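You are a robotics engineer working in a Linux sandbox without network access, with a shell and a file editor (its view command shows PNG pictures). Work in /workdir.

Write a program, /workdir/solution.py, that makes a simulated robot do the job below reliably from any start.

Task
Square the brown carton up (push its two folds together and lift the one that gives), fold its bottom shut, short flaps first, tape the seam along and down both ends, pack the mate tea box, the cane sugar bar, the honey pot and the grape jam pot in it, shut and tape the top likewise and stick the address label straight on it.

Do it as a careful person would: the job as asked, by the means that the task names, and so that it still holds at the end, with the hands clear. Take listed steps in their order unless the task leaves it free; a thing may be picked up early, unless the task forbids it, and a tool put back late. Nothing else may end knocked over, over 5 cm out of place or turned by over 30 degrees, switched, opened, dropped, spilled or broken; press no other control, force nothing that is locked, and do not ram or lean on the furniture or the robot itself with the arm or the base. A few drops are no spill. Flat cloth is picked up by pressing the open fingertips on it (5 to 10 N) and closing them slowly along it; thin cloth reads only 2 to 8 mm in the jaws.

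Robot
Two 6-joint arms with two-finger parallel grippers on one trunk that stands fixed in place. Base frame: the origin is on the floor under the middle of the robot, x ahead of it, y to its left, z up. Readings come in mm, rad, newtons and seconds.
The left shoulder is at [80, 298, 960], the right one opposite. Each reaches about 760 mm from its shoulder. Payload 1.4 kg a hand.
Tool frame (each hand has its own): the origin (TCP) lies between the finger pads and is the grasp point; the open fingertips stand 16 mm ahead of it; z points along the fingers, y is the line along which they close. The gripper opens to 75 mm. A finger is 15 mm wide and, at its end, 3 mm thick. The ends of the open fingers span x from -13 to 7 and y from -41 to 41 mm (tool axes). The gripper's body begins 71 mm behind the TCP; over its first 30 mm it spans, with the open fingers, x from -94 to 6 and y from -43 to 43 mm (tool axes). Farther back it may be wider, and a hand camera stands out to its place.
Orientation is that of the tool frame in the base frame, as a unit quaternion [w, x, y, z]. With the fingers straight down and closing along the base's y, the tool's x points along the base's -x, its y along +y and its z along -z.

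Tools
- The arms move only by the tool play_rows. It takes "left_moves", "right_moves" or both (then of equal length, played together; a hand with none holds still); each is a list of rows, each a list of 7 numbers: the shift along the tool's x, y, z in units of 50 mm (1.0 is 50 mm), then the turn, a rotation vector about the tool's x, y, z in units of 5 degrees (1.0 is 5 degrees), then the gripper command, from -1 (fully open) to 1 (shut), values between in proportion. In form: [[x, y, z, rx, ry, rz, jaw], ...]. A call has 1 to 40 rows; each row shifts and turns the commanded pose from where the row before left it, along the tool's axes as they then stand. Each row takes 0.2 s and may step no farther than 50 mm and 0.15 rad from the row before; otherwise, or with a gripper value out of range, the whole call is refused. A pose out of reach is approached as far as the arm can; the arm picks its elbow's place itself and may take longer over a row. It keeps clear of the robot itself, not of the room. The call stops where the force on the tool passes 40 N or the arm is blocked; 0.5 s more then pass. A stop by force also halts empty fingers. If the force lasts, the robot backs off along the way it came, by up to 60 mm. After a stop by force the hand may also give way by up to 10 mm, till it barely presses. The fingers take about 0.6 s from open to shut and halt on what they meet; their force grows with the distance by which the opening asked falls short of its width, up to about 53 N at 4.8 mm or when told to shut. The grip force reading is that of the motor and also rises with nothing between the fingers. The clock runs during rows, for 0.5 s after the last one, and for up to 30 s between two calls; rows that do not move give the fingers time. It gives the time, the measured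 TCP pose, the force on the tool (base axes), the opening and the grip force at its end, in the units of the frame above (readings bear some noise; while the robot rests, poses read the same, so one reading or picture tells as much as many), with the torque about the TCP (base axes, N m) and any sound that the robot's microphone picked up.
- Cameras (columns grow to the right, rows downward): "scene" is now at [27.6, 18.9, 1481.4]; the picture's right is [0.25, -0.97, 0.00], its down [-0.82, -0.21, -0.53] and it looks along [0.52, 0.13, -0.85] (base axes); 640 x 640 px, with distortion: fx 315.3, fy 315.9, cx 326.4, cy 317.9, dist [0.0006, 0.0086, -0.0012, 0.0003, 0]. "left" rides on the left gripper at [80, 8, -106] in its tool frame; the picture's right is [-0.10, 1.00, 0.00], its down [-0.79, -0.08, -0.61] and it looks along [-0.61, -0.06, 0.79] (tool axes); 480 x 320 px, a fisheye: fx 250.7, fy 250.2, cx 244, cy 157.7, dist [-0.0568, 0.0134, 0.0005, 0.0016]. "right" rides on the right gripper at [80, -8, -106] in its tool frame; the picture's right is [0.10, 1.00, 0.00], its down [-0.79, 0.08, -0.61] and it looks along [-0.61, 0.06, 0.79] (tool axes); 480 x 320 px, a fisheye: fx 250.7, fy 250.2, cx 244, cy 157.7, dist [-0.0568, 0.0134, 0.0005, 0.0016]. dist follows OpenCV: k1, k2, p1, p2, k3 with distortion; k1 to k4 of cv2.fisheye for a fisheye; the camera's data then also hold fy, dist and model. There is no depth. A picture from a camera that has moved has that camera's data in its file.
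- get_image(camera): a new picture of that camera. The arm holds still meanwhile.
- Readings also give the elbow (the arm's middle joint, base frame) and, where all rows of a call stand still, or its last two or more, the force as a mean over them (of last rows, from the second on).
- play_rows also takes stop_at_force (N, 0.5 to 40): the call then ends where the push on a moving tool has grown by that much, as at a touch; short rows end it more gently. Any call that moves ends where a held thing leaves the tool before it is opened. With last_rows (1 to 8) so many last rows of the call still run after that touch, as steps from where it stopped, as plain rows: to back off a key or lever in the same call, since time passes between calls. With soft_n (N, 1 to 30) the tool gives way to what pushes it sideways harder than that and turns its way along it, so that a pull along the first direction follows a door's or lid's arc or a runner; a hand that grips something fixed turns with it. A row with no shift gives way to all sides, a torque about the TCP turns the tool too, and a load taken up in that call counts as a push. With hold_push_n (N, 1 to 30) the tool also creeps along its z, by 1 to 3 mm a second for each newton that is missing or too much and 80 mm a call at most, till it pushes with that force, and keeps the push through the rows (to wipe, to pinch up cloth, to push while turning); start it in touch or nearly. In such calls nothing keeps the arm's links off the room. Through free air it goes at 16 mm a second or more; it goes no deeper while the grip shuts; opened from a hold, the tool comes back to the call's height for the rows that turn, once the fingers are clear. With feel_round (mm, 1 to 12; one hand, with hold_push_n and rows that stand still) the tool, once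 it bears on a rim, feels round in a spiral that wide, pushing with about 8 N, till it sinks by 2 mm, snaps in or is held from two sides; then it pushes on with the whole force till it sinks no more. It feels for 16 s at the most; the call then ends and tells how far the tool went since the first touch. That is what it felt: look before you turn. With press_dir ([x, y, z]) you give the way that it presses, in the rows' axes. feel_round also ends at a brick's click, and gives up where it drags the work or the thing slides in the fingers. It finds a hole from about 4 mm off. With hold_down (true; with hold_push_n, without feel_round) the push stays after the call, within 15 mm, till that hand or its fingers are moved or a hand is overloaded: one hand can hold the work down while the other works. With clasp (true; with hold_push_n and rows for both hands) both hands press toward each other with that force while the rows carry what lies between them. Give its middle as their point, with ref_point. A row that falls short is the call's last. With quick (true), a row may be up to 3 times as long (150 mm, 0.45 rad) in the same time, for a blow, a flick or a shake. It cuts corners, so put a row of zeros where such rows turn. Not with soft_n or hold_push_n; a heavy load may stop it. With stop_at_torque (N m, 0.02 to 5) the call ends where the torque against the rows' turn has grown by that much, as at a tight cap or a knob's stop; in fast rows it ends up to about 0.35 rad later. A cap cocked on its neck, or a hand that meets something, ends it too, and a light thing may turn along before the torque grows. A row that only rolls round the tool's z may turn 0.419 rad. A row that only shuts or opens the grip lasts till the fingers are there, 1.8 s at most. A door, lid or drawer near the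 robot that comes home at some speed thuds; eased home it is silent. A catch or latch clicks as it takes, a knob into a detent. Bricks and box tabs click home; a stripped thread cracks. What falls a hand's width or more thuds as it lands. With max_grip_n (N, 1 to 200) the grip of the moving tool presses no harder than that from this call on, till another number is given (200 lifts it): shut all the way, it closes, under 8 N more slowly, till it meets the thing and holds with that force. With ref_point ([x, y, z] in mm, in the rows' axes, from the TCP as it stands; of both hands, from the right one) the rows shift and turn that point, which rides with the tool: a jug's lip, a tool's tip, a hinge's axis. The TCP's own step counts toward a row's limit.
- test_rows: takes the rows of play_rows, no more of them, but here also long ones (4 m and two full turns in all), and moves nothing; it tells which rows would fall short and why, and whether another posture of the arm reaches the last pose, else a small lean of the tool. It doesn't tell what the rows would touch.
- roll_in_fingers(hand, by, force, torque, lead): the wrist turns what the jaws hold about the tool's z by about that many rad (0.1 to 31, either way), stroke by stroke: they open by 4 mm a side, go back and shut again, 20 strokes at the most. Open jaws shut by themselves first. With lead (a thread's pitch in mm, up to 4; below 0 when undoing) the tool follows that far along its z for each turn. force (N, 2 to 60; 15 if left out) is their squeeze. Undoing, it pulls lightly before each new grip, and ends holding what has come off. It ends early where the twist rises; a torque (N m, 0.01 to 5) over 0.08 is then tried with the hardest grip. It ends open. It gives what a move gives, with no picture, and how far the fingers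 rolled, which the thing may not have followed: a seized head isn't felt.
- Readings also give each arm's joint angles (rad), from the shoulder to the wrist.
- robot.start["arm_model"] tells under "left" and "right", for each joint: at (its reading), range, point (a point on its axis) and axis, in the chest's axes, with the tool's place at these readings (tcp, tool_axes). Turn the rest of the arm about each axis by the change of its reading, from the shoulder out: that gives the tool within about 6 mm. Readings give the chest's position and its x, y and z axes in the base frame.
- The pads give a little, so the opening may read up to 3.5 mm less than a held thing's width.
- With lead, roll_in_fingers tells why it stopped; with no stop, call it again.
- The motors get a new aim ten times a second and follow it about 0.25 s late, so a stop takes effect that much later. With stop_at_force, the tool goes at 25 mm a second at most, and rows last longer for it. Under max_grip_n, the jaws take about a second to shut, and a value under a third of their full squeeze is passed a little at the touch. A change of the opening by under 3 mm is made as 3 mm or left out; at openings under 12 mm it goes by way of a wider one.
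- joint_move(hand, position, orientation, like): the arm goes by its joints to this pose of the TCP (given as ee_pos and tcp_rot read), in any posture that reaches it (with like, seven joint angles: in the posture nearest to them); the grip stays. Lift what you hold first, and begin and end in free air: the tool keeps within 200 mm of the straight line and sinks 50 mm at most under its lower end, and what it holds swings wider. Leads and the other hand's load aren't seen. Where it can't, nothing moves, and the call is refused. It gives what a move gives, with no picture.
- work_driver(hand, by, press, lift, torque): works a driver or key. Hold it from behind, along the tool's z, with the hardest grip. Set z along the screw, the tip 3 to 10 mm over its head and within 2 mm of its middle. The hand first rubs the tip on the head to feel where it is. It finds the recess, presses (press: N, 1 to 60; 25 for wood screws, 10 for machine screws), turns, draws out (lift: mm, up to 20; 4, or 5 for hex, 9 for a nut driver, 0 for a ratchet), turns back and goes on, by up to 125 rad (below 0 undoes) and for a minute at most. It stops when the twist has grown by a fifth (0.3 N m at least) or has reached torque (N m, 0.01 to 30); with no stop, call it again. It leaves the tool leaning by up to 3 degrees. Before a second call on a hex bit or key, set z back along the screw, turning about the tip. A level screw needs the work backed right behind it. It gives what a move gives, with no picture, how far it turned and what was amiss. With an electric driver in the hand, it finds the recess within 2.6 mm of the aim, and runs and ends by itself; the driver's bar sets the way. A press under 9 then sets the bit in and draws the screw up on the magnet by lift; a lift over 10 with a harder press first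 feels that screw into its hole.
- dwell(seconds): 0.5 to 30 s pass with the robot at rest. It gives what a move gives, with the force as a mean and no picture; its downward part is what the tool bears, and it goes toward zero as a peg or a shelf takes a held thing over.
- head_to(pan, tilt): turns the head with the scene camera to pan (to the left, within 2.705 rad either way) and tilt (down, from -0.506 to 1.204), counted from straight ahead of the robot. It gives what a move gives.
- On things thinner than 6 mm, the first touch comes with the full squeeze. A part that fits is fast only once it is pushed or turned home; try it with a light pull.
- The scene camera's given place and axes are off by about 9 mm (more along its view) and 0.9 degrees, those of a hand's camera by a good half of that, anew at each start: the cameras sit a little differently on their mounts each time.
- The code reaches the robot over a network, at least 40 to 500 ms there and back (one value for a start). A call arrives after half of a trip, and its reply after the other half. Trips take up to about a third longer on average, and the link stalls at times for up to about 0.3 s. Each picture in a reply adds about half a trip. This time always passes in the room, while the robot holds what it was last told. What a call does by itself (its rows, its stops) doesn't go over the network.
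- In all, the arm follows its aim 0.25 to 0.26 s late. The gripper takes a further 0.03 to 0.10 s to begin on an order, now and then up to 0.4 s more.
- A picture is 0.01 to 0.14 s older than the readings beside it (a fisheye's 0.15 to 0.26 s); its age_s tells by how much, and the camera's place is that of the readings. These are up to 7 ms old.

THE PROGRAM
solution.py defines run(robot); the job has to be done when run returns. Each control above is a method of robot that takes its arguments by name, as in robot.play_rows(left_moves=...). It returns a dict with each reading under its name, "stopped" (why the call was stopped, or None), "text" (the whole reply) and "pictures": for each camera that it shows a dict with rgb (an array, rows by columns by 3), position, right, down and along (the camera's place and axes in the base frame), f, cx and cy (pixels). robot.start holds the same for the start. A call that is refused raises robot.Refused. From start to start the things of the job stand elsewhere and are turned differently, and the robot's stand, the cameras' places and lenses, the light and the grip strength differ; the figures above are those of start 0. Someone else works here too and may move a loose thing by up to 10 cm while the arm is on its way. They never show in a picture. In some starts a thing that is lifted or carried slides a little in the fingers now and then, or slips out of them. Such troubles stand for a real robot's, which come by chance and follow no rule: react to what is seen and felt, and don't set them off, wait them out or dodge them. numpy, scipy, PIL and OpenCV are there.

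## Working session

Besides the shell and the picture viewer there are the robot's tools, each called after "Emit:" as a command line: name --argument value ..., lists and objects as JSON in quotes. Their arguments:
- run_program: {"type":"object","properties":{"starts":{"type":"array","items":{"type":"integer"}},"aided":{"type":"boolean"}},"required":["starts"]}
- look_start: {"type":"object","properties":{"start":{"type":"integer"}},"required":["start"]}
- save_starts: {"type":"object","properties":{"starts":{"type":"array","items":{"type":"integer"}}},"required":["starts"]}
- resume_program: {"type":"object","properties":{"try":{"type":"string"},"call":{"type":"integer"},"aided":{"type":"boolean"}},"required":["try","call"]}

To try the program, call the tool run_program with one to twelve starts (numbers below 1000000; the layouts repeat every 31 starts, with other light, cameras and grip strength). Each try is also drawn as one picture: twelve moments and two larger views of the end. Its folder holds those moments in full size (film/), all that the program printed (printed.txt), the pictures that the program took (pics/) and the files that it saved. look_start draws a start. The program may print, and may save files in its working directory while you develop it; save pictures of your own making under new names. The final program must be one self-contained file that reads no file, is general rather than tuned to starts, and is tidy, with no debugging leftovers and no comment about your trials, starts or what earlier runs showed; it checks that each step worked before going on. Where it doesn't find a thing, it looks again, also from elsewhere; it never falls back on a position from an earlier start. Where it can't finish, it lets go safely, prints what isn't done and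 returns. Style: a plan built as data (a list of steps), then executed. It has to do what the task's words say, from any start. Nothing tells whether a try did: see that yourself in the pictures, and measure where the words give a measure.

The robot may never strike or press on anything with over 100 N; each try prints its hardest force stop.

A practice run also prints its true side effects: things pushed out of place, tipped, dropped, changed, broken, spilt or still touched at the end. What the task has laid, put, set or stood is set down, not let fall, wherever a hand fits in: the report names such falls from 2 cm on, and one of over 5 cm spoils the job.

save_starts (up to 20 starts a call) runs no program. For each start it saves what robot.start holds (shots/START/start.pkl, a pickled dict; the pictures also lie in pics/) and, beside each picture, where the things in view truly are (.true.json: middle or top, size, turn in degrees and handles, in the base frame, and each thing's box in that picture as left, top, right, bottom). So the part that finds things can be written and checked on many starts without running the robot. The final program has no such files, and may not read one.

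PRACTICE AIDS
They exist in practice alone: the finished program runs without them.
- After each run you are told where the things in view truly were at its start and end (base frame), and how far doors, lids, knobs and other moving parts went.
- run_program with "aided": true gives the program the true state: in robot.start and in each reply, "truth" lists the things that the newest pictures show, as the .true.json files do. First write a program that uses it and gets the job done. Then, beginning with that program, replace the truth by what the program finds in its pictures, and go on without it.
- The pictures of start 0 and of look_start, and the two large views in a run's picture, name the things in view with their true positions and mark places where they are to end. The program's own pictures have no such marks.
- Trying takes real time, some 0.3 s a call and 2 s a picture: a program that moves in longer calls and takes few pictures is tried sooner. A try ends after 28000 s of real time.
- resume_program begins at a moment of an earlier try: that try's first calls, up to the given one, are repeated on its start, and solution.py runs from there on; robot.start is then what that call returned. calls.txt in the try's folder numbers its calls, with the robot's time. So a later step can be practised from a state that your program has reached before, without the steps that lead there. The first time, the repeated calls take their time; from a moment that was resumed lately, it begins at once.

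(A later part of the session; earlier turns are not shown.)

Emit:
run_program --starts '[29,28,12,17,2,38,46,50,36,54,42,35]' --aided true

```text
start 29: the program ran to its end; ended at 1425 s after 710 calls; force stops 0; side effects: none; picture: runs/116_start29/film.png
truly, at the start (base frame, mm): brown carton middle [440.0, -39.0, 742.0], turned -89.0 degrees; mate tea box middle [546.0, 287.0, 761.0], turned 21.0 degrees; brown carton inside top [396.0, -40.0, 818.0], turned -89.0 degrees; cane sugar bar middle [392.0, 185.0, 758.0], turned -96.0 degrees; honey pot middle [363.0, -362.0, 763.0], turned -162.0 degrees; grape jam pot middle [503.0, -375.0, 763.0], turned 156.0 degrees; address label middle [582.0, 163.0, 815.0], turned -114.0 degrees; red tape gun middle [503.0, -516.0, 769.0], turned 2.0 degrees; brown carton right bottom flap middle [359.0, -226.0, 744.0], turned to -0.0 degrees (shut 90.0, open 0.0); brown carton back bottom flap middle [354.0, -191.0, 751.0], turned to 0.0 degrees (shut 90.0, open 0.0); brown carton back wall middle [443.0, -189.0, 751.0], turned to 178.0 degrees (shut 90.0, open 0.0)
truly, at the end (base frame, mm): brown carton middle [399.0, -108.0, 792.0], turned 149.0 degrees; brown carton inside top [439.0, -42.0, 748.0], turned 149.0 degrees; cane sugar bar middle [470.0, -94.0, 765.0], turned 148.0 degrees; address label middle [440.0, -16.0, 845.0], turned -122.0 degrees; red tape gun middle [502.0, -516.0, 769.0], turned 1.0 degrees; brown carton front top flap middle [419.0, -75.0, 843.0], turned to 90.0 degrees (shut 90.0, open 0.0)
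truly, parts that move: brown carton right bottom flap turns from 90 (shut) to 0 (open) degrees: -0 at the start, -2.3 to 143.4 on the way, 89.7 at the end; brown carton back bottom flap turns from 90 (shut) to 0 (open) degrees: 0 at the start, -1.9 to 90.3 on the way, 90 at the end; brown carton back wall turns from 90 (shut) to 0 (open) degrees: 178 at the start, 45 to 178 on the way, 90.2 at the end; brown carton left wall turns from 90 (shut) to 0 (open) degrees: 2 at the start, 2 to 135 on the way, 89.8 at the end; brown carton left top flap turns from 90 (shut) to 0 (open) degrees: 0 at the start, -1.3 to 126.1 on the way, 89.7 at the end; brown carton left bottom flap turns from 90 (shut) to 0 (open) degrees: 0 at the start, -1.6 to 143.2 on the way, 89.7 at the end; brown carton front top flap turns from 90 (shut) to 0 (open) degrees: 0 at the start, -1.5 to 90.3 on the way, 90 at the end; brown carton front bottom flap turns from 90 (shut) to 0 (open) degrees: 0 at the start, -1.5 to 90.3 on the way, 90 at the end
Trouble make room for the work stopped in row 5 (left hand): the held thing left the tool; the commanded pose is now the measured one
Trouble pack the sugar stopped in row 5 (left hand): the held thing left the tool; the commanded pose is now the measured one
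Trouble stick the label on the label slid under the fingers

start 28: the program ran to its end; ended at 1586 s after 662 calls; force stops 0; side effects: none; picture: runs/116_start28/film.png
truly, at the start (base frame, mm): brown carton middle [508.0, 72.0, 742.0], turned -81.0 degrees; mate tea box middle [526.0, 323.0, 761.0], turned -28.0 degrees; brown carton inside top [464.0, 65.0, 818.0], turned -81.0 degrees; cane sugar bar middle [517.0, 464.0, 758.0], turned -107.0 degrees; honey pot middle [486.0, -248.0, 763.0], turned -66.0 degrees; grape jam pot middle [736.0, -232.0, 763.0], turned -34.0 degrees; address label middle [717.0, 323.0, 815.0], turned -57.0 degrees; brown carton back bottom flap middle [444.0, -90.0, 751.0], turned to 0.0 degrees (shut 90.0, open 0.0); brown carton front bottom flap middle [420.0, 58.0, 742.0], turned to 0.0 degrees (shut 90.0, open 0.0); brown carton left bottom flap middle [419.0, 93.0, 748.0], turned to 0.0 degrees (shut 90.0, open 0.0); brown carton back wall middle [532.0, -76.0, 751.0], turned to 178.0 degrees (shut 90.0, open 0.0); brown carton left wall middle [502.0, 107.0, 748.0], turned to 2.0 degrees (shut 90.0, open 0.0); brown carton back top flap middle [619.0, -62.0, 751.0], turned to 0.0 degrees (shut 90.0, open 0.0); brown carton front top flap middle [596.0, 86.0, 742.0], turned to 0.0 degrees (shut 90.0, open 0.0); brown carton left top flap middle [586.0, 120.0, 748.0], turned to 0.0 degrees (shut 90.0, open 0.0)
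truly, at the end (base frame, mm): brown carton middle [476.0, -91.0, 792.0], turned 157.0 degrees; cane sugar bar middle [542.0, -67.0, 765.0], turned 156.0 degrees; address label middle [510.0, 8.0, 845.0], turned -113.0 degrees
truly, parts that move: brown carton back bottom flap turns from 90 (shut) to 0 (open) degrees: 0 at the start, -2 to 90.3 on the way, 90 at the end; brown carton front bottom flap turns from 90 (shut) to 0 (open) degrees: 0 at the start, -1.5 to 90.3 on the way, 90 at the end; brown carton left bottom flap turns from 90 (shut) to 0 (open) degrees: 0 at the start, -0.4 to 145.4 on the way, 89.7 at the end; brown carton back wall turns from 90 (shut) to 0 (open) degrees: 178 at the start, 45 to 178 on the way, 90.9 at the end; brown carton left wall turns from 90 (shut) to 0 (open) degrees: 2 at the start, 2 to 135 on the way, 89.2 at the end; brown carton back top flap turns from 90 (shut) to 0 (open) degrees: 0 at the start, -0.6 to 90.3 on the way, 89.9 at the end; brown carton front top flap turns from 90 (shut) to 0 (open) degrees: 0 at the start, -1.3 to 90.3 on the way, 90 at the end; brown carton left top flap turns from 90 (shut) to 0 (open) degrees: 0 at the start, -2.2 to 130.1 on the way, 90 at the end

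start 12: the program ran to its end; ended at 1501 s after 662 calls; force stops 0; side effects: none; picture: runs/116_start12/film.png
truly, at the start (base frame, mm): brown carton middle [478.0, 43.0, 742.0], turned -70.0 degrees; mate tea box middle [402.0, 288.0, 761.0], turned 171.0 degrees; brown carton inside top [436.0, 28.0, 818.0], turned -70.0 degrees; cane sugar bar middle [479.0, 526.0, 758.0], turned 66.0 degrees; honey pot middle [354.0, -210.0, 763.0], turned 169.0 degrees; grape jam pot middle [556.0, -245.0, 763.0], turned -135.0 degrees; address label middle [597.0, 337.0, 815.0], turned -115.0 degrees; brown carton front bottom flap middle [395.0, 12.0, 742.0], turned to 0.0 degrees (shut 90.0, open 0.0); brown carton left bottom flap middle [386.0, 47.0, 748.0], turned to 0.0 degrees (shut 90.0, open 0.0); brown carton back bottom flap middle [447.0, -128.0, 751.0], turned to 0.0 degrees (shut 90.0, open 0.0); brown carton left wall middle [466.0, 76.0, 748.0], turned to 2.0 degrees (shut 90.0, open 0.0); brown carton back wall middle [530.0, -97.0, 751.0], turned to 178.0 degrees (shut 90.0, open 0.0); brown carton left top flap middle [545.0, 106.0, 748.0], turned to 0.0 degrees (shut 90.0, open 0.0); label feeder middle [621.0, 326.0, 777.0], turned -115.0 degrees; brown carton front top flap middle [561.0, 74.0, 742.0], turned to 0.0 degrees (shut 90.0, open 0.0); brown carton back top flap middle [613.0, -66.0, 751.0], turned to 0.0 degrees (shut 90.0, open 0.0)
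truly, at the end (base frame, mm): brown carton middle [410.0, -78.0, 792.0], turned 148.0 degrees; brown carton inside top [450.0, -13.0, 748.0], turned 148.0 degrees; cane sugar bar middle [479.0, -64.0, 765.0], turned -33.0 degrees; address label middle [462.0, 13.0, 845.0], turned -122.0 degrees; red tape gun middle [502.0, -371.0, 769.0], turned 0.0 degrees
truly, parts that move: brown carton front bottom flap turns from 90 (shut) to 0 (open) degrees: 0 at the start, -11 to 90.3 on the way, 90.1 at the end; brown carton left bottom flap turns from 90 (shut) to 0 (open) degrees: 0 at the start, -1.1 to 140.8 on the way, 89.7 at the end; brown carton back bottom flap turns from 90 (shut) to 0 (open) degrees: 0 at the start, -3.3 to 90.3 on the way, 90 at the end; brown carton left wall turns from 90 (shut) to 0 (open) degrees: 2 at the start, 2 to 135 on the way, 89.8 at the end; brown carton back wall turns from 90 (shut) to 0 (open) degrees: 178 at the start, 45 to 178 on the way, 90.2 at the end; brown carton left top flap turns from 90 (shut) to 0 (open) degrees: 0 at the start, -1.7 to 123.4 on the way, 89.8 at the end; brown carton front top flap turns from 90 (shut) to 0 (open) degrees: 0 at the start, -1.2 to 90.3 on the way, 90 at the end; brown carton back top flap turns from 90 (shut) to 0 (open) degrees: 0 at the start, -2.3 to 90.3 on the way, 89.9 at the end

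start 17: the program ran to its end; ended at 1355 s after 670 calls; force stops 0; side effects: none; picture: runs/116_start17/film.png
truly, at the start (base frame, mm): brown carton middle [502.0, 126.0, 742.0], turned -73.0 degrees; mate tea box middle [474.0, 324.0, 761.0], turned -43.0 degrees; brown carton inside top [460.0, 113.0, 818.0], turned -73.0 degrees; cane sugar bar middle [500.0, 505.0, 758.0], turned 80.0 degrees; honey pot middle [414.0, -195.0, 763.0], turned -102.0 degrees; grape jam pot middle [546.0, -199.0, 763.0], turned -103.0 degrees; address label middle [688.0, 361.0, 815.0], turned -68.0 degrees; red tape gun middle [553.0, -316.0, 769.0], turned 2.0 degrees; brown carton right bottom flap middle [475.0, -75.0, 744.0], turned to -0.0 degrees (shut 90.0, open 0.0); brown carton back bottom flap middle [461.0, -43.0, 751.0], turned to 0.0 degrees (shut 90.0, open 0.0)
truly, at the end (base frame, mm): brown carton middle [402.0, -103.0, 792.0], turned 146.0 degrees; brown carton inside top [445.0, -40.0, 748.0], turned 146.0 degrees; cane sugar bar middle [477.0, -98.0, 765.0], turned -34.0 degrees; address label middle [457.0, -12.0, 845.0], turned -124.0 degrees; red tape gun middle [550.0, -318.0, 769.0], turned 1.0 degrees; brown carton front top flap middle [423.0, -72.0, 843.0], turned to 90.0 degrees (shut 90.0, open 0.0)
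truly, parts that move: brown carton right bottom flap turns from 90 (shut) to 0 (open) degrees: -0 at the start, -1.4 to 141.5 on the way, 89.7 at the end; brown carton back bottom flap turns from 90 (shut) to 0 (open) degrees: 0 at the start, -3.4 to 90.3 on the way, 90 at the end; brown carton left wall turns from 90 (shut) to 0 (open) degrees: 2 at the start, 2 to 135 on the way, 89.5 at the end; brown carton left bottom flap turns from 90 (shut) to 0 (open) degrees: 0 at the start, -1.5 to 142.9 on the way, 89.7 at the end; brown carton left top flap turns from 90 (shut) to 0 (open) degrees: 0 at the start, -1.2 to 126.6 on the way, 89.8 at the end; brown carton front bottom flap turns from 90 (shut) to 0 (open) degrees: 0 at the start, -11.4 to 90.3 on the way, 90.1 at the end; brown carton front top flap turns from 90 (shut) to 0 (open) degrees: 0 at the start, -11 to 90.3 on the way, 90 at the end; brown carton back wall turns from 90 (shut) to 0 (open) degrees: 178 at the start, 45 to 178 on the way, 90.5 at the end
Trouble fold the bottom shut a long flap stands open

start 2: the program ran to its end; ended at 263 s after 128 calls; force stops 0; side effects: none; picture: runs/116_start2/film.png
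truly, at the start (base frame, mm): brown carton middle [409.0, 89.0, 742.0], turned -66.0 degrees; mate tea box middle [329.0, 490.0, 761.0], turned -87.0 degrees; brown carton inside top [368.0, 71.0, 818.0], turned -66.0 degrees; cane sugar bar middle [512.0, 492.0, 758.0], turned -74.0 degrees; honey pot middle [553.0, -250.0, 763.0], turned -73.0 degrees; grape jam pot middle [368.0, -206.0, 763.0], turned 76.0 degrees; address label middle [400.0, 320.0, 815.0], turned -93.0 degrees; brown carton front bottom flap middle [328.0, 53.0, 742.0], turned to 0.0 degrees (shut 90.0, open 0.0); brown carton left bottom flap middle [317.0, 86.0, 748.0], turned to 0.0 degrees (shut 90.0, open 0.0); brown carton back bottom flap middle [389.0, -84.0, 751.0], turned to 0.0 degrees (shut 90.0, open 0.0); brown carton left wall middle [395.0, 121.0, 748.0], turned to 2.0 degrees (shut 90.0, open 0.0); brown carton back wall middle [470.0, -48.0, 751.0], turned to 178.0 degrees (shut 90.0, open 0.0); brown carton left top flap middle [472.0, 156.0, 748.0], turned to 0.0 degrees (shut 90.0, open 0.0); brown carton front top flap middle [490.0, 126.0, 742.0], turned to 0.0 degrees (shut 90.0, open 0.0); brown carton back top flap middle [551.0, -11.0, 751.0], turned to 0.0 degrees (shut 90.0, open 0.0); label feeder middle [426.0, 319.0, 777.0], turned -93.0 degrees
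truly, at the end (base frame, mm): brown carton middle [404.0, 102.0, 742.0], turned -66.0 degrees; mate tea box middle [329.0, 490.0, 761.0], turned -87.0 degrees; brown carton inside top [363.0, 84.0, 818.0], turned -66.0 degrees; cane sugar bar middle [512.0, 492.0, 758.0], turned -74.0 degrees; honey pot middle [483.0, -350.0, 763.0], turned 143.0 degrees; grape jam pot middle [382.0, -325.0, 763.0], turned 54.0 degrees; address label middle [400.0, 320.0, 815.0], turned -93.0 degrees; brown carton left wall middle [382.0, 150.0, 793.0], turned to 39.5 degrees (shut 90.0, open 0.0); brown carton left bottom flap middle [305.0, 115.0, 792.0], turned to 1.5 degrees (shut 90.0, open 0.0); label feeder middle [426.0, 319.0, 777.0], turned -93.0 degrees; brown carton left top flap middle [460.0, 185.0, 793.0], turned to -0.0 degrees (shut 90.0, open 0.0); brown carton right wall middle [472.0, -53.0, 790.0], turned to 39.5 degrees (shut 90.0, open 0.0); brown carton back wall middle [451.0, -4.0, 841.0], turned to 140.5 degrees (shut 90.0, open 0.0); brown carton front bottom flap middle [323.0, 66.0, 742.0], turned to 0.0 degrees (shut 90.0, open 0.0); brown carton right bottom flap middle [395.0, -87.0, 790.0], turned to -0.0 degrees (shut 90.0, open 0.0); brown carton right top flap middle [550.0, -18.0, 790.0], turned to -0.0 degrees (shut 90.0, open 0.0)
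truly, parts that move: brown carton front bottom flap turns from 90 (shut) to 0 (open) degrees: 0 at the start, 0 to 0 on the way, 0 at the end; brown carton left bottom flap turns from 90 (shut) to 0 (open) degrees: 0 at the start, 0 to 1.9 on the way, 1.5 at the end; brown carton back bottom flap turns from 90 (shut) to 0 (open) degrees: 0 at the start, 0 to 0 on the way, 0 at the end; brown carton left wall turns from 90 (shut) to 0 (open) degrees: 2 at the start, 2 to 91.7 on the way, 39.5 at the end; brown carton back wall turns from 90 (shut) to 0 (open) degrees: 178 at the start, 88.3 to 178 on the way, 140.5 at the end; brown carton left top flap turns from 90 (shut) to 0 (open) degrees: 0 at the start, 0 to 0 on the way, -0 at the end; brown carton front top flap turns from 90 (shut) to 0 (open) degrees: 0 at the start, 0 to 0 on the way, 0 at the end; brown carton back top flap turns from 90 (shut) to 0 (open) degrees: 0 at the start, 0 to 0 on the way, 0 at the end
Trouble square the carton up a pose was out of reach
Trouble square the carton up a pose was out of reach
Trouble square the carton up a pose was out of reach
Trouble square the carton up a pose was out of reach
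Trouble square the carton up a pose was out of reach
Trouble free the hands a pose was out of reach

start 38: the program ran to its end; ended at 1327 s after 618 calls; force stops 0; side effects: none; picture: runs/116_start38/film.png
truly, at the start (base frame, mm): brown carton middle [423.0, -26.0, 742.0], turned -88.0 degrees; mate tea box middle [441.0, 168.0, 761.0], turned -38.0 degrees; brown carton inside top [378.0, -28.0, 818.0], turned -88.0 degrees; cane sugar bar middle [389.0, 272.0, 758.0], turned 21.0 degrees; honey pot middle [370.0, -348.0, 763.0], turned 24.0 degrees; grape jam pot middle [580.0, -350.0, 763.0], turned -22.0 degrees; address label middle [602.0, 209.0, 815.0], turned -89.0 degrees; brown carton back bottom flap middle [340.0, -179.0, 751.0], turned to 0.0 degrees (shut 90.0, open 0.0); brown carton front bottom flap middle [334.0, -30.0, 742.0], turned to 0.0 degrees (shut 90.0, open 0.0); brown carton back wall middle [429.0, -176.0, 751.0], turned to 178.0 degrees (shut 90.0, open 0.0); brown carton left bottom flap middle [337.0, 6.0, 748.0], turned to 0.0 degrees (shut 90.0, open 0.0); brown carton left wall middle [422.0, 9.0, 748.0], turned to 2.0 degrees (shut 90.0, open 0.0); brown carton back top flap middle [517.0, -173.0, 751.0], turned to 0.0 degrees (shut 90.0, open 0.0); brown carton front top flap middle [512.0, -23.0, 742.0], turned to 0.0 degrees (shut 90.0, open 0.0); brown carton left top flap middle [507.0, 12.0, 748.0], turned to 0.0 degrees (shut 90.0, open 0.0)
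truly, at the end (base frame, mm): brown carton middle [403.0, -84.0, 792.0], turned 148.0 degrees; brown carton inside top [444.0, -19.0, 748.0], turned 148.0 degrees; cane sugar bar middle [475.0, -72.0, 765.0], turned -34.0 degrees; address label middle [456.0, 6.0, 845.0], turned -122.0 degrees; red tape gun middle [504.0, -465.0, 769.0], turned 1.0 degrees
truly, parts that move: brown carton back bottom flap turns from 90 (shut) to 0 (open) degrees: 0 at the start, -3.1 to 90.3 on the way, 90 at the end; brown carton front bottom flap turns from 90 (shut) to 0 (open) degrees: 0 at the start, -1.5 to 90.3 on the way, 90 at the end; brown carton back wall turns from 90 (shut) to 0 (open) degrees: 178 at the start, 45 to 178 on the way, 90 at the end; brown carton left bottom flap turns from 90 (shut) to 0 (open) degrees: 0 at the start, -0.2 to 141 on the way, 89.7 at the end; brown carton left wall turns from 90 (shut) to 0 (open) degrees: 2 at the start, 2 to 135 on the way, 90.1 at the end; brown carton back top flap turns from 90 (shut) to 0 (open) degrees: 0 at the start, -3 to 90.3 on the way, 89.9 at the end; brown carton front top flap turns from 90 (shut) to 0 (open) degrees: 0 at the start, -1.2 to 90.3 on the way, 90 at the end; brown carton left top flap turns from 90 (shut) to 0 (open) degrees: 0 at the start, -2 to 126.3 on the way, 89.9 at the end

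start 46: the program ran to its end; ended at 275 s after 131 calls; force stops 0; side effects: none; picture: runs/116_start46/film.png
truly, at the start (base frame, mm): mate tea box middle [330.0, 321.0, 761.0], turned -104.0 degrees; brown carton inside top [400.0, 82.0, 818.0], turned -89.0 degrees; cane sugar bar middle [499.0, 481.0, 758.0], turned -160.0 degrees; honey pot middle [415.0, -235.0, 763.0], turned 115.0 degrees; grape jam pot middle [554.0, -226.0, 763.0], turned -26.0 degrees; address label middle [443.0, 328.0, 815.0], turned -121.0 degrees; brown carton left bottom flap middle [359.0, 116.0, 748.0], turned to 0.0 degrees (shut 90.0, open 0.0); label feeder middle [466.0, 315.0, 777.0], turned -121.0 degrees; brown carton back bottom flap middle [359.0, -69.0, 751.0], turned to 0.0 degrees (shut 90.0, open 0.0); brown carton front bottom flap middle [356.0, 81.0, 742.0], turned to 0.0 degrees (shut 90.0, open 0.0); brown carton left wall middle [444.0, 118.0, 748.0], turned to 2.0 degrees (shut 90.0, open 0.0); brown carton back wall middle [448.0, -67.0, 751.0], turned to 178.0 degrees (shut 90.0, open 0.0); brown carton left top flap middle [529.0, 119.0, 748.0], turned to 0.0 degrees (shut 90.0, open 0.0); brown carton front top flap middle [534.0, 84.0, 742.0], turned to 0.0 degrees (shut 90.0, open 0.0); brown carton back top flap middle [537.0, -66.0, 751.0], turned to 0.0 degrees (shut 90.0, open 0.0); red tape gun middle [453.0, -366.0, 769.0], turned 2.0 degrees
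truly, at the end (base frame, mm): brown carton middle [372.0, -5.0, 866.0], turned -64.0 degrees; mate tea box middle [330.0, 321.0, 761.0], turned -104.0 degrees; brown carton inside top [441.0, 28.0, 911.0], turned -64.0 degrees; cane sugar bar middle [499.0, 481.0, 758.0], turned -160.0 degrees; honey pot middle [486.0, -375.0, 763.0], turned 88.0 degrees; grape jam pot middle [579.0, -325.0, 763.0], turned -46.0 degrees; address label middle [443.0, 328.0, 815.0], turned -121.0 degrees; red tape gun middle [465.0, -532.0, 769.0], turned 40.0 degrees; label feeder middle [466.0, 315.0, 777.0], turned -121.0 degrees; brown carton right bottom flap middle [493.0, -128.0, 951.0], turned to -0.0 degrees (shut 90.0, open 0.0); brown carton left bottom flap middle [398.0, 73.0, 951.0], turned to 1.4 degrees (shut 90.0, open 0.0); brown carton right wall middle [493.0, -128.0, 866.0], turned to 46.3 degrees (shut 90.0, open 0.0); brown carton left wall middle [398.0, 74.0, 866.0], turned to 46.3 degrees (shut 90.0, open 0.0)
truly, parts that move: brown carton left bottom flap turns from 90 (shut) to 0 (open) degrees: 0 at the start, 0 to 1.5 on the way, 1.4 at the end; brown carton back bottom flap turns from 90 (shut) to 0 (open) degrees: 0 at the start, -5.3 to 1 on the way, 0.8 at the end; brown carton front bottom flap turns from 90 (shut) to 0 (open) degrees: 0 at the start, 0 to 0.2 on the way, 0.1 at the end; brown carton left wall turns from 90 (shut) to 0 (open) degrees: 2 at the start, 2 to 92.6 on the way, 46.3 at the end; brown carton back wall turns from 90 (shut) to 0 (open) degrees: 178 at the start, 87.4 to 178 on the way, 133.7 at the end; brown carton left top flap turns from 90 (shut) to 0 (open) degrees: 0 at the start, 0 to 0 on the way, 0 at the end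; brown carton front top flap turns from 90 (shut) to 0 (open) degrees: 0 at the start, 0 to 0 on the way, 0 at the end; brown carton back top flap turns from 90 (shut) to 0 (open) degrees: 0 at the start, 0 to 0 on the way, 0 at the end
Trouble square the carton up there is no room or reach to true the carton up
Trouble square the carton up there is no room or reach to true the carton up
Trouble square the carton up there is no room or reach to true the carton up
Trouble square the carton up there is no room or reach to true the carton up
Trouble square the carton up there is no room or reach to true the carton up

start 50: the program ran to its end; ended at 1285 s after 627 calls; force stops 0; side effects: none; picture: runs/116_start50/film.png
truly, at the start (base frame, mm): mate tea box middle [466.0, 307.0, 761.0], turned 4.0 degrees; brown carton inside top [442.0, 126.0, 818.0], turned -99.0 degrees; cane sugar bar middle [407.0, 460.0, 758.0], turned 91.0 degrees; honey pot middle [376.0, -229.0, 763.0], turned -61.0 degrees; grape jam pot middle [618.0, -235.0, 763.0], turned 128.0 degrees; address label middle [639.0, 320.0, 815.0], turned -99.0 degrees; brown carton back bottom flap middle [376.0, -16.0, 751.0], turned to 0.0 degrees (shut 90.0, open 0.0); brown carton left bottom flap middle [408.0, 167.0, 748.0], turned to 0.0 degrees (shut 90.0, open 0.0); brown carton back wall middle [464.0, -29.0, 751.0], turned to 178.0 degrees (shut 90.0, open 0.0); brown carton front bottom flap middle [399.0, 132.0, 742.0], turned to 0.0 degrees (shut 90.0, open 0.0); brown carton left wall middle [492.0, 154.0, 748.0], turned to 2.0 degrees (shut 90.0, open 0.0); brown carton back top flap middle [552.0, -43.0, 751.0], turned to 0.0 degrees (shut 90.0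, open 0.0); brown carton left top flap middle [576.0, 141.0, 748.0], turned to 0.0 degrees (shut 90.0, open 0.0); brown carton front top flap middle [574.0, 105.0, 742.0], turned to 0.0 degrees (shut 90.0, open 0.0); red tape gun middle [503.0, -366.0, 769.0], turned 2.0 degrees; label feeder middle [665.0, 316.0, 777.0], turned -99.0 degrees
truly, at the end (base frame, mm): brown carton middle [401.0, -106.0, 792.0], turned 145.0 degrees; cane sugar bar middle [475.0, -99.0, 765.0], turned -33.0 degrees; address label middle [454.0, -21.0, 845.0], turned -124.0 degrees; red tape gun middle [509.0, -371.0, 769.0], turned 1.0 degrees; brown carton front top flap middle [423.0, -75.0, 843.0], turned to 90.0 degrees (shut 90.0, open 0.0)
truly, parts that move: brown carton back bottom flap turns from 90 (shut) to 0 (open) degrees: 0 at the start, -2.7 to 90.2 on the way, 90 at the end; brown carton left bottom flap turns from 90 (shut) to 0 (open) degrees: 0 at the start, -0.7 to 142.3 on the way, 89.7 at the end; brown carton back wall turns from 90 (shut) to 0 (open) degrees: 178 at the start, 45 to 178 on the way, 89.9 at the end; brown carton front bottom flap turns from 90 (shut) to 0 (open) degrees: 0 at the start, -10.7 to 90.3 on the way, 90.1 at the end; brown carton left wall turns from 90 (shut) to 0 (open) degrees: 2 at the start, 2 to 135 on the way, 90.1 at the end; brown carton back top flap turns from 90 (shut) to 0 (open) degrees: 0 at the start, -2 to 90.3 on the way, 89.9 at the end; brown carton left top flap turns from 90 (shut) to 0 (open) degrees: 0 at the start, -1.4 to 127.5 on the way, 89.9 at the end; brown carton front top flap turns from 90 (shut) to 0 (open) degrees: 0 at the start, -11.2 to 90.3 on the way, 90 at the end

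start 36: the program ran to its end; ended at 1364 s after 646 calls; force stops 1, the hardest at 40 N; side effects: none; picture: runs/116_start36/film.png
truly, at the start (base frame, mm): brown carton middle [423.0, -1.0, 742.0], turned -76.0 degrees; mate tea box middle [645.0, 262.0, 761.0], turned -159.0 degrees; brown carton inside top [380.0, -11.0, 818.0], turned -76.0 degrees; cane sugar bar middle [397.0, 318.0, 758.0], turned 39.0 degrees; honey pot middle [362.0, -393.0, 763.0], turned 47.0 degrees; grape jam pot middle [581.0, -316.0, 763.0], turned 133.0 degrees; address label middle [689.0, 104.0, 815.0], turned -81.0 degrees; brown carton left wall middle [415.0, 34.0, 748.0], turned to 2.0 degrees (shut 90.0, open 0.0); brown carton left bottom flap middle [333.0, 13.0, 748.0], turned to 0.0 degrees (shut 90.0, open 0.0); red tape gun middle [504.0, -516.0, 769.0], turned 2.0 degrees; brown carton left top flap middle [498.0, 54.0, 748.0], turned to 0.0 degrees (shut 90.0, open 0.0); brown carton front bottom flap middle [337.0, -22.0, 742.0], turned to 0.0 degrees (shut 90.0, open 0.0); brown carton front top flap middle [510.0, 21.0, 742.0], turned to 0.0 degrees (shut 90.0, open 0.0); brown carton back wall middle [459.0, -146.0, 751.0], turned to 178.0 degrees (shut 90.0, open 0.0); brown carton back bottom flap middle [373.0, -167.0, 751.0], turned to 0.0 degrees (shut 90.0, open 0.0); brown carton right bottom flap middle [385.0, -201.0, 744.0], turned to -0.0 degrees (shut 90.0, open 0.0)
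truly, at the end (base frame, mm): brown carton middle [410.0, -77.0, 792.0], turned 147.0 degrees; brown carton inside top [452.0, -13.0, 748.0], turned 147.0 degrees; cane sugar bar middle [481.0, -67.0, 765.0], turned -34.0 degrees; address label middle [466.0, 14.0, 845.0], turned -124.0 degrees; red tape gun middle [501.0, -514.0, 769.0], turned 1.0 degrees
truly, parts that move: brown carton left wall turns from 90 (shut) to 0 (open) degrees: 2 at the start, 2 to 135 on the way, 89.1 at the end; brown carton left bottom flap turns from 90 (shut) to 0 (open) degrees: 0 at the start, -0.1 to 144.7 on the way, 89.7 at the end; brown carton left top flap turns from 90 (shut) to 0 (open) degrees: 0 at the start, -1.7 to 126.5 on the way, 89.9 at the end; brown carton front bottom flap turns from 90 (shut) to 0 (open) degrees: 0 at the start, -2.3 to 90.3 on the way, 90.2 at the end; brown carton front top flap turns from 90 (shut) to 0 (open) degrees: 0 at the start, -1.3 to 90.3 on the way, 90 at the end; brown carton back wall turns from 90 (shut) to 0 (open) degrees: 178 at the start, 45 to 178 on the way, 90.9 at the end; brown carton back bottom flap turns from 90 (shut) to 0 (open) degrees: 0 at the start, -4 to 90.3 on the way, 90 at the end; brown carton right bottom flap turns from 90 (shut) to 0 (open) degrees: -0 at the start, -1.3 to 140.3 on the way, 89.7 at the end
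Trouble stick the label on stopped in row 2 (left hand): the force on the tool passed its limit at 40 N (the readings are from after the stop); the commanded pose is now the measured one

start 54: the program ran to its end; ended at 1461 s after 658 calls; force stops 0; side effects: none; picture: runs/116_start54/film.png
truly, at the start (base frame, mm): mate tea box middle [447.0, 390.0, 761.0], turned -9.0 degrees; brown carton inside top [435.0, 145.0, 818.0], turned -90.0 degrees; cane sugar bar middle [351.0, 476.0, 758.0], turned 169.0 degrees; honey pot middle [327.0, -160.0, 763.0], turned 48.0 degrees; grape jam pot middle [536.0, -184.0, 763.0], turned 47.0 degrees; address label middle [565.0, 360.0, 815.0], turned -90.0 degrees; brown carton back bottom flap middle [391.0, -5.0, 751.0], turned to 0.0 degrees (shut 90.0, open 0.0); brown carton left bottom flap middle [395.0, 180.0, 748.0], turned to 0.0 degrees (shut 90.0, open 0.0); brown carton back wall middle [480.0, -5.0, 751.0], turned to 178.0 degrees (shut 90.0, open 0.0); brown carton front bottom flap middle [391.0, 145.0, 742.0], turned to 0.0 degrees (shut 90.0, open 0.0); brown carton left wall middle [480.0, 180.0, 748.0], turned to 2.0 degrees (shut 90.0, open 0.0); label feeder middle [591.0, 360.0, 777.0], turned -90.0 degrees; brown carton back top flap middle [569.0, -5.0, 751.0], turned to 0.0 degrees (shut 90.0, open 0.0); brown carton left top flap middle [565.0, 180.0, 748.0], turned to 0.0 degrees (shut 90.0, open 0.0); brown carton front top flap middle [569.0, 145.0, 742.0], turned to 0.0 degrees (shut 90.0, open 0.0); red tape gun middle [503.0, -316.0, 769.0], turned 2.0 degrees
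truly, at the end (base frame, mm): brown carton middle [407.0, -83.0, 792.0], turned 152.0 degrees; brown carton inside top [444.0, -15.0, 748.0], turned 152.0 degrees; cane sugar bar middle [479.0, -67.0, 765.0], turned 149.0 degrees; honey pot middle [363.0, 8.0, 770.0], turned -122.0 degrees; address label middle [451.0, 8.0, 848.0], turned -120.0 degrees; red tape gun middle [507.0, -318.0, 769.0], turned 2.0 degrees; label feeder middle [591.0, 360.0, 777.0], turned -90.0 degrees
truly, parts that move: brown carton back bottom flap turns from 90 (shut) to 0 (open) degrees: 0 at the start, -3.6 to 90.3 on the way, 90 at the end; brown carton left bottom flap turns from 90 (shut) to 0 (open) degrees: 0 at the start, -0.8 to 137.8 on the way, 89.7 at the end; brown carton back wall turns from 90 (shut) to 0 (open) degrees: 178 at the start, 45 to 178 on the way, 89.9 at the end; brown carton front bottom flap turns from 90 (shut) to 0 (open) degrees: 0 at the start, -11.4 to 90.3 on the way, 90 at the end; brown carton left wall turns from 90 (shut) to 0 (open) degrees: 2 at the start, 2 to 135 on the way, 90.1 at the end; brown carton back top flap turns from 90 (shut) to 0 (open) degrees: 0 at the start, -0.6 to 90.3 on the way, 89.9 at the end; brown carton left top flap turns from 90 (shut) to 0 (open) degrees: 0 at the start, -1.5 to 128.4 on the way, 89.7 at the end; brown carton front top flap turns from 90 (shut) to 0 (open) degrees: 0 at the start, -1.4 to 90.3 on the way, 90 at the end

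start 42: the program ran to its end; ended at 1316 s after 651 calls; force stops 0; side effects: none; picture: runs/116_start42/film.png
truly, at the start (base frame, mm): mate tea box middle [385.0, 213.0, 761.0], turned -11.0 degrees; brown carton inside top [413.0, 17.0, 818.0], turned -74.0 degrees; cane sugar bar middle [394.0, 334.0, 758.0], turned 88.0 degrees; honey pot middle [345.0, -154.0, 763.0], turned -44.0 degrees; grape jam pot middle [602.0, -310.0, 763.0], turned 54.0 degrees; address label middle [570.0, 227.0, 815.0], turned -84.0 degrees; brown carton left bottom flap middle [365.0, 40.0, 748.0], turned to 0.0 degrees (shut 90.0, open 0.0); brown carton front bottom flap middle [371.0, 5.0, 742.0], turned to 0.0 degrees (shut 90.0, open 0.0); brown carton left wall middle [447.0, 63.0, 748.0], turned to 2.0 degrees (shut 90.0, open 0.0); red tape gun middle [503.0, -466.0, 769.0], turned 2.0 degrees; brown carton left top flap middle [529.0, 86.0, 748.0], turned to 0.0 degrees (shut 90.0, open 0.0); brown carton front top flap middle [542.0, 53.0, 742.0], turned to 0.0 degrees (shut 90.0, open 0.0); label feeder middle [596.0, 230.0, 777.0], turned -84.0 degrees; brown carton back bottom flap middle [411.0, -139.0, 751.0], turned to 0.0 degrees (shut 90.0, open 0.0); brown carton back wall middle [497.0, -116.0, 751.0], turned to 178.0 degrees (shut 90.0, open 0.0); brown carton back top flap middle [582.0, -92.0, 751.0], turned to 0.0 degrees (shut 90.0, open 0.0)
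truly, at the end (base frame, mm): brown carton middle [412.0, -86.0, 792.0], turned 151.0 degrees; brown carton inside top [449.0, -19.0, 748.0], turned 151.0 degrees; cane sugar bar middle [481.0, -73.0, 765.0], turned -29.0 degrees; address label middle [457.0, 8.0, 845.0], turned -118.0 degrees; red tape gun middle [504.0, -466.0, 769.0], turned 1.0 degrees
truly, parts that move: brown carton left bottom flap turns from 90 (shut) to 0 (open) degrees: 0 at the start, -0.1 to 141.9 on the way, 89.7 at the end; brown carton front bottom flap turns from 90 (shut) to 0 (open) degrees: 0 at the start, -1.5 to 90.3 on the way, 90.1 at the end; brown carton left wall turns from 90 (shut) to 0 (open) degrees: 2 at the start, 2 to 135 on the way, 89.6 at the end; brown carton left top flap turns from 90 (shut) to 0 (open) degrees: 0 at the start, -1.5 to 129.3 on the way, 89.9 at the end; brown carton front top flap turns from 90 (shut) to 0 (open) degrees: 0 at the start, -1.5 to 90.3 on the way, 90 at the end; brown carton back bottom flap turns from 90 (shut) to 0 (open) degrees: 0 at the start, -1.7 to 90.3 on the way, 90 at the end; brown carton back wall turns from 90 (shut) to 0 (open) degrees: 178 at the start, 45 to 178 on the way, 90.4 at the end; brown carton back top flap turns from 90 (shut) to 0 (open) degrees: 0 at the start, -2.5 to 90.3 on the way, 89.9 at the end

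start 35: the program ran to its end; ended at 1681 s after 654 calls; force stops 0; side effects: none; picture: runs/116_start35/film.png
truly, at the start (base frame, mm): mate tea box middle [386.0, 377.0, 761.0], turned 143.0 degrees; brown carton inside top [480.0, -6.0, 818.0], turned -122.0 degrees; cane sugar bar middle [518.0, 379.0, 758.0], turned 147.0 degrees; honey pot middle [365.0, -343.0, 763.0], turned -125.0 degrees; grape jam pot middle [509.0, -342.0, 763.0], turned -100.0 degrees; address label middle [486.0, 195.0, 815.0], turned -68.0 degrees; brown carton back bottom flap middle [363.0, -110.0, 751.0], turned to 0.0 degrees (shut 90.0, open 0.0); brown carton back wall middle [438.0, -157.0, 751.0], turned to 178.0 degrees (shut 90.0, open 0.0); brown carton front bottom flap middle [442.0, 17.0, 742.0], turned to 0.0 degrees (shut 90.0, open 0.0); label feeder middle [511.0, 205.0, 777.0], turned -68.0 degrees; brown carton left bottom flap middle [464.0, 45.0, 748.0], turned to 0.0 degrees (shut 90.0, open 0.0); brown carton back top flap middle [514.0, -204.0, 751.0], turned to 0.0 degrees (shut 90.0, open 0.0); brown carton left wall middle [536.0, 0.0, 748.0], turned to 2.0 degrees (shut 90.0, open 0.0); brown carton left top flap middle [608.0, -45.0, 748.0], turned to 0.0 degrees (shut 90.0, open 0.0); red tape gun middle [503.0, -466.0, 769.0], turned 2.0 degrees
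truly, at the end (base frame, mm): brown carton middle [399.0, -130.0, 792.0], turned 143.0 degrees; cane sugar bar middle [478.0, -125.0, 765.0], turned 146.0 degrees; address label middle [456.0, -46.0, 845.0], turned -127.0 degrees; red tape gun middle [505.0, -470.0, 769.0], turned 1.0 degrees; brown carton front top flap middle [422.0, -100.0, 843.0], turned to 90.0 degrees (shut 90.0, open 0.0); label feeder middle [511.0, 205.0, 777.0], turned -68.0 degrees
truly, parts that move: brown carton back bottom flap turns from 90 (shut) to 0 (open) degrees: 0 at the start, -2.2 to 90.3 on the way, 90 at the end; brown carton back wall turns from 90 (shut) to 0 (open) degrees: 178 at the start, 45 to 178 on the way, 90.9 at the end; brown carton front bottom flap turns from 90 (shut) to 0 (open) degrees: 0 at the start, -2.2 to 90.3 on the way, 90 at the end; brown carton left bottom flap turns from 90 (shut) to 0 (open) degrees: 0 at the start, -0.8 to 134.7 on the way, 89.7 at the end; brown carton back top flap turns from 90 (shut) to 0 (open) degrees: 0 at the start, -1.1 to 90.3 on the way, 89.8 at the end; brown carton left wall turns from 90 (shut) to 0 (open) degrees: 2 at the start, 2 to 135 on the way, 89.1 at the end; brown carton left top flap turns from 90 (shut) to 0 (open) degrees: 0 at the start, -1.4 to 130 on the way, 89.7 at the end; brown carton front top flap turns from 90 (shut) to 0 (open) degrees: 0 at the start, -10.9 to 90.3 on the way, 90 at the end
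```

```bash
cd /workdir; for d in runs/116_*; do echo == $d; grep -h "TROUBLE\|CRASH\|GAVE\|FINISHED\|thud\|STOP\|HELD" $d/out.txt|cut -c1-130; grep " lab0" $d/out.txt | tail -1 | cut -c1-50; done
```

```text
== runs/116_start12
#586 HELD -2.1 0.67
FINISHED
#657 lab0 [-4 28] yaw 0 tilt 0 z[0 0] C[451 -13] 1
== runs/116_start17
#191 TROUBLE fold the bottom shut: a long flap stands open [('succeeds', 2745), ('fold_long_flaps', 2134)]
#588 HELD -1.2 0.75
FINISHED
#665 lab0 [-5 29] yaw 0 tilt 0 z[0 0] C[445 -39] 1
== runs/116_start2
#113 TROUBLE square the carton up: a pose was out of reach [('shift', 542), ('_p', 2776), ('play', 465), ('send', 502)]
#116 TROUBLE square the carton up: a pose was out of reach [('shift', 542), ('_p', 2776), ('play', 465), ('send', 502)]
#119 TROUBLE square the carton up: a pose was out of reach [('shift', 542), ('_p', 2776), ('play', 465), ('send', 502)]
#122 TROUBLE square the carton up: a pose was out of reach [('shift', 542), ('_p', 2776), ('play', 465), ('send', 502)]
#125 TROUBLE square the carton up: a pose was out of reach [('shift', 542), ('_p', 2776), ('play', 465), ('send', 502)]
#128 TROUBLE free the hands: a pose was out of reach [('shift', 542), ('_p', 2776), ('play', 465), ('send', 502)]
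GAVE UP square the carton up
== runs/116_start28
#587 HELD -1.4 0.69
FINISHED
#657 lab0 [-7 26] yaw 0 tilt 0 z[0 0] C[506 -20] 1
== runs/116_start29
#58 STOP stopped in row 5 (left hand): the held thing left the tool; the commanded pose is now the measured one
#58 TROUBLE make room for the work: stopped in row 5 (left hand): the held thing left the tool; the commanded pose is now the meas
#353 STOP stopped in row 5 (left hand): the held thing left the tool; the commanded pose is now the measured one
#353 TROUBLE pack the sugar: stopped in row 5 (left hand): the held thing left the tool; the commanded pose is now the measured on
#589 HELD -2.1 0.61
#668 TROUBLE stick the label on: the label slid under the fingers [('succeeds', 2745), ('smooth_label', 2529)]
FINISHED
#705 lab0 [-12  23] yaw -1 tilt 0 z[0 1] C[439 -42
== runs/116_start35
#577 HELD -1.8 0.71
FINISHED
#649 lab0 [-5 24] yaw 0 tilt 0 z[0 1] C[445 -69] 1
== runs/116_start36
#554 STOP stopped in row 2 (left hand): the force on the tool passed its limit at 40 N (the readings are from after the stop); the
#554 TROUBLE stick the label on: stopped in row 2 (left hand): the force on the tool passed its limit at 40 N (the readings are fr
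#574 HELD -2.2 0.68
FINISHED
#641 lab0 [-3 30] yaw -1 tilt 0 z[0 0] C[452 -12] 
== runs/116_start38
#539 HELD -2.2 0.72
FINISHED
#613 lab0 [-3 27] yaw 0 tilt 0 z[0 0] C[444 -19] 1
== runs/116_start42
#568 HELD -1.8 0.73
FINISHED
#646 lab0 [-6 27] yaw 1 tilt 0 z[0 0] C[449 -19] 1
== runs/116_start46
#123 TROUBLE square the carton up: there is no room or reach to true the carton up [('succeeds', 2745), ('true_up', 2041), ('sound
#125 TROUBLE square the carton up: there is no room or reach to true the carton up [('succeeds', 2745), ('true_up', 2041), ('sound
#127 TROUBLE square the carton up: there is no room or reach to true the carton up [('succeeds', 2745), ('true_up', 2041), ('sound
#129 TROUBLE square the carton up: there is no room or reach to true the carton up [('succeeds', 2745), ('true_up', 2041), ('sound
#131 TROUBLE square the carton up: there is no room or reach to true the carton up [('succeeds', 2745), ('true_up', 2041), ('sound
GAVE UP square the carton up
== runs/116_start50
#554 HELD -2.3 0.63
FINISHED
#622 lab0 [-5 23] yaw 1 tilt 0 z[0 0] C[445 -43] 1
== runs/116_start54
#578 HELD -2.0 0.59
FINISHED
#653 lab0 [-3 23] yaw -2 tilt 6 z[0 6] C[443 -15] 
```

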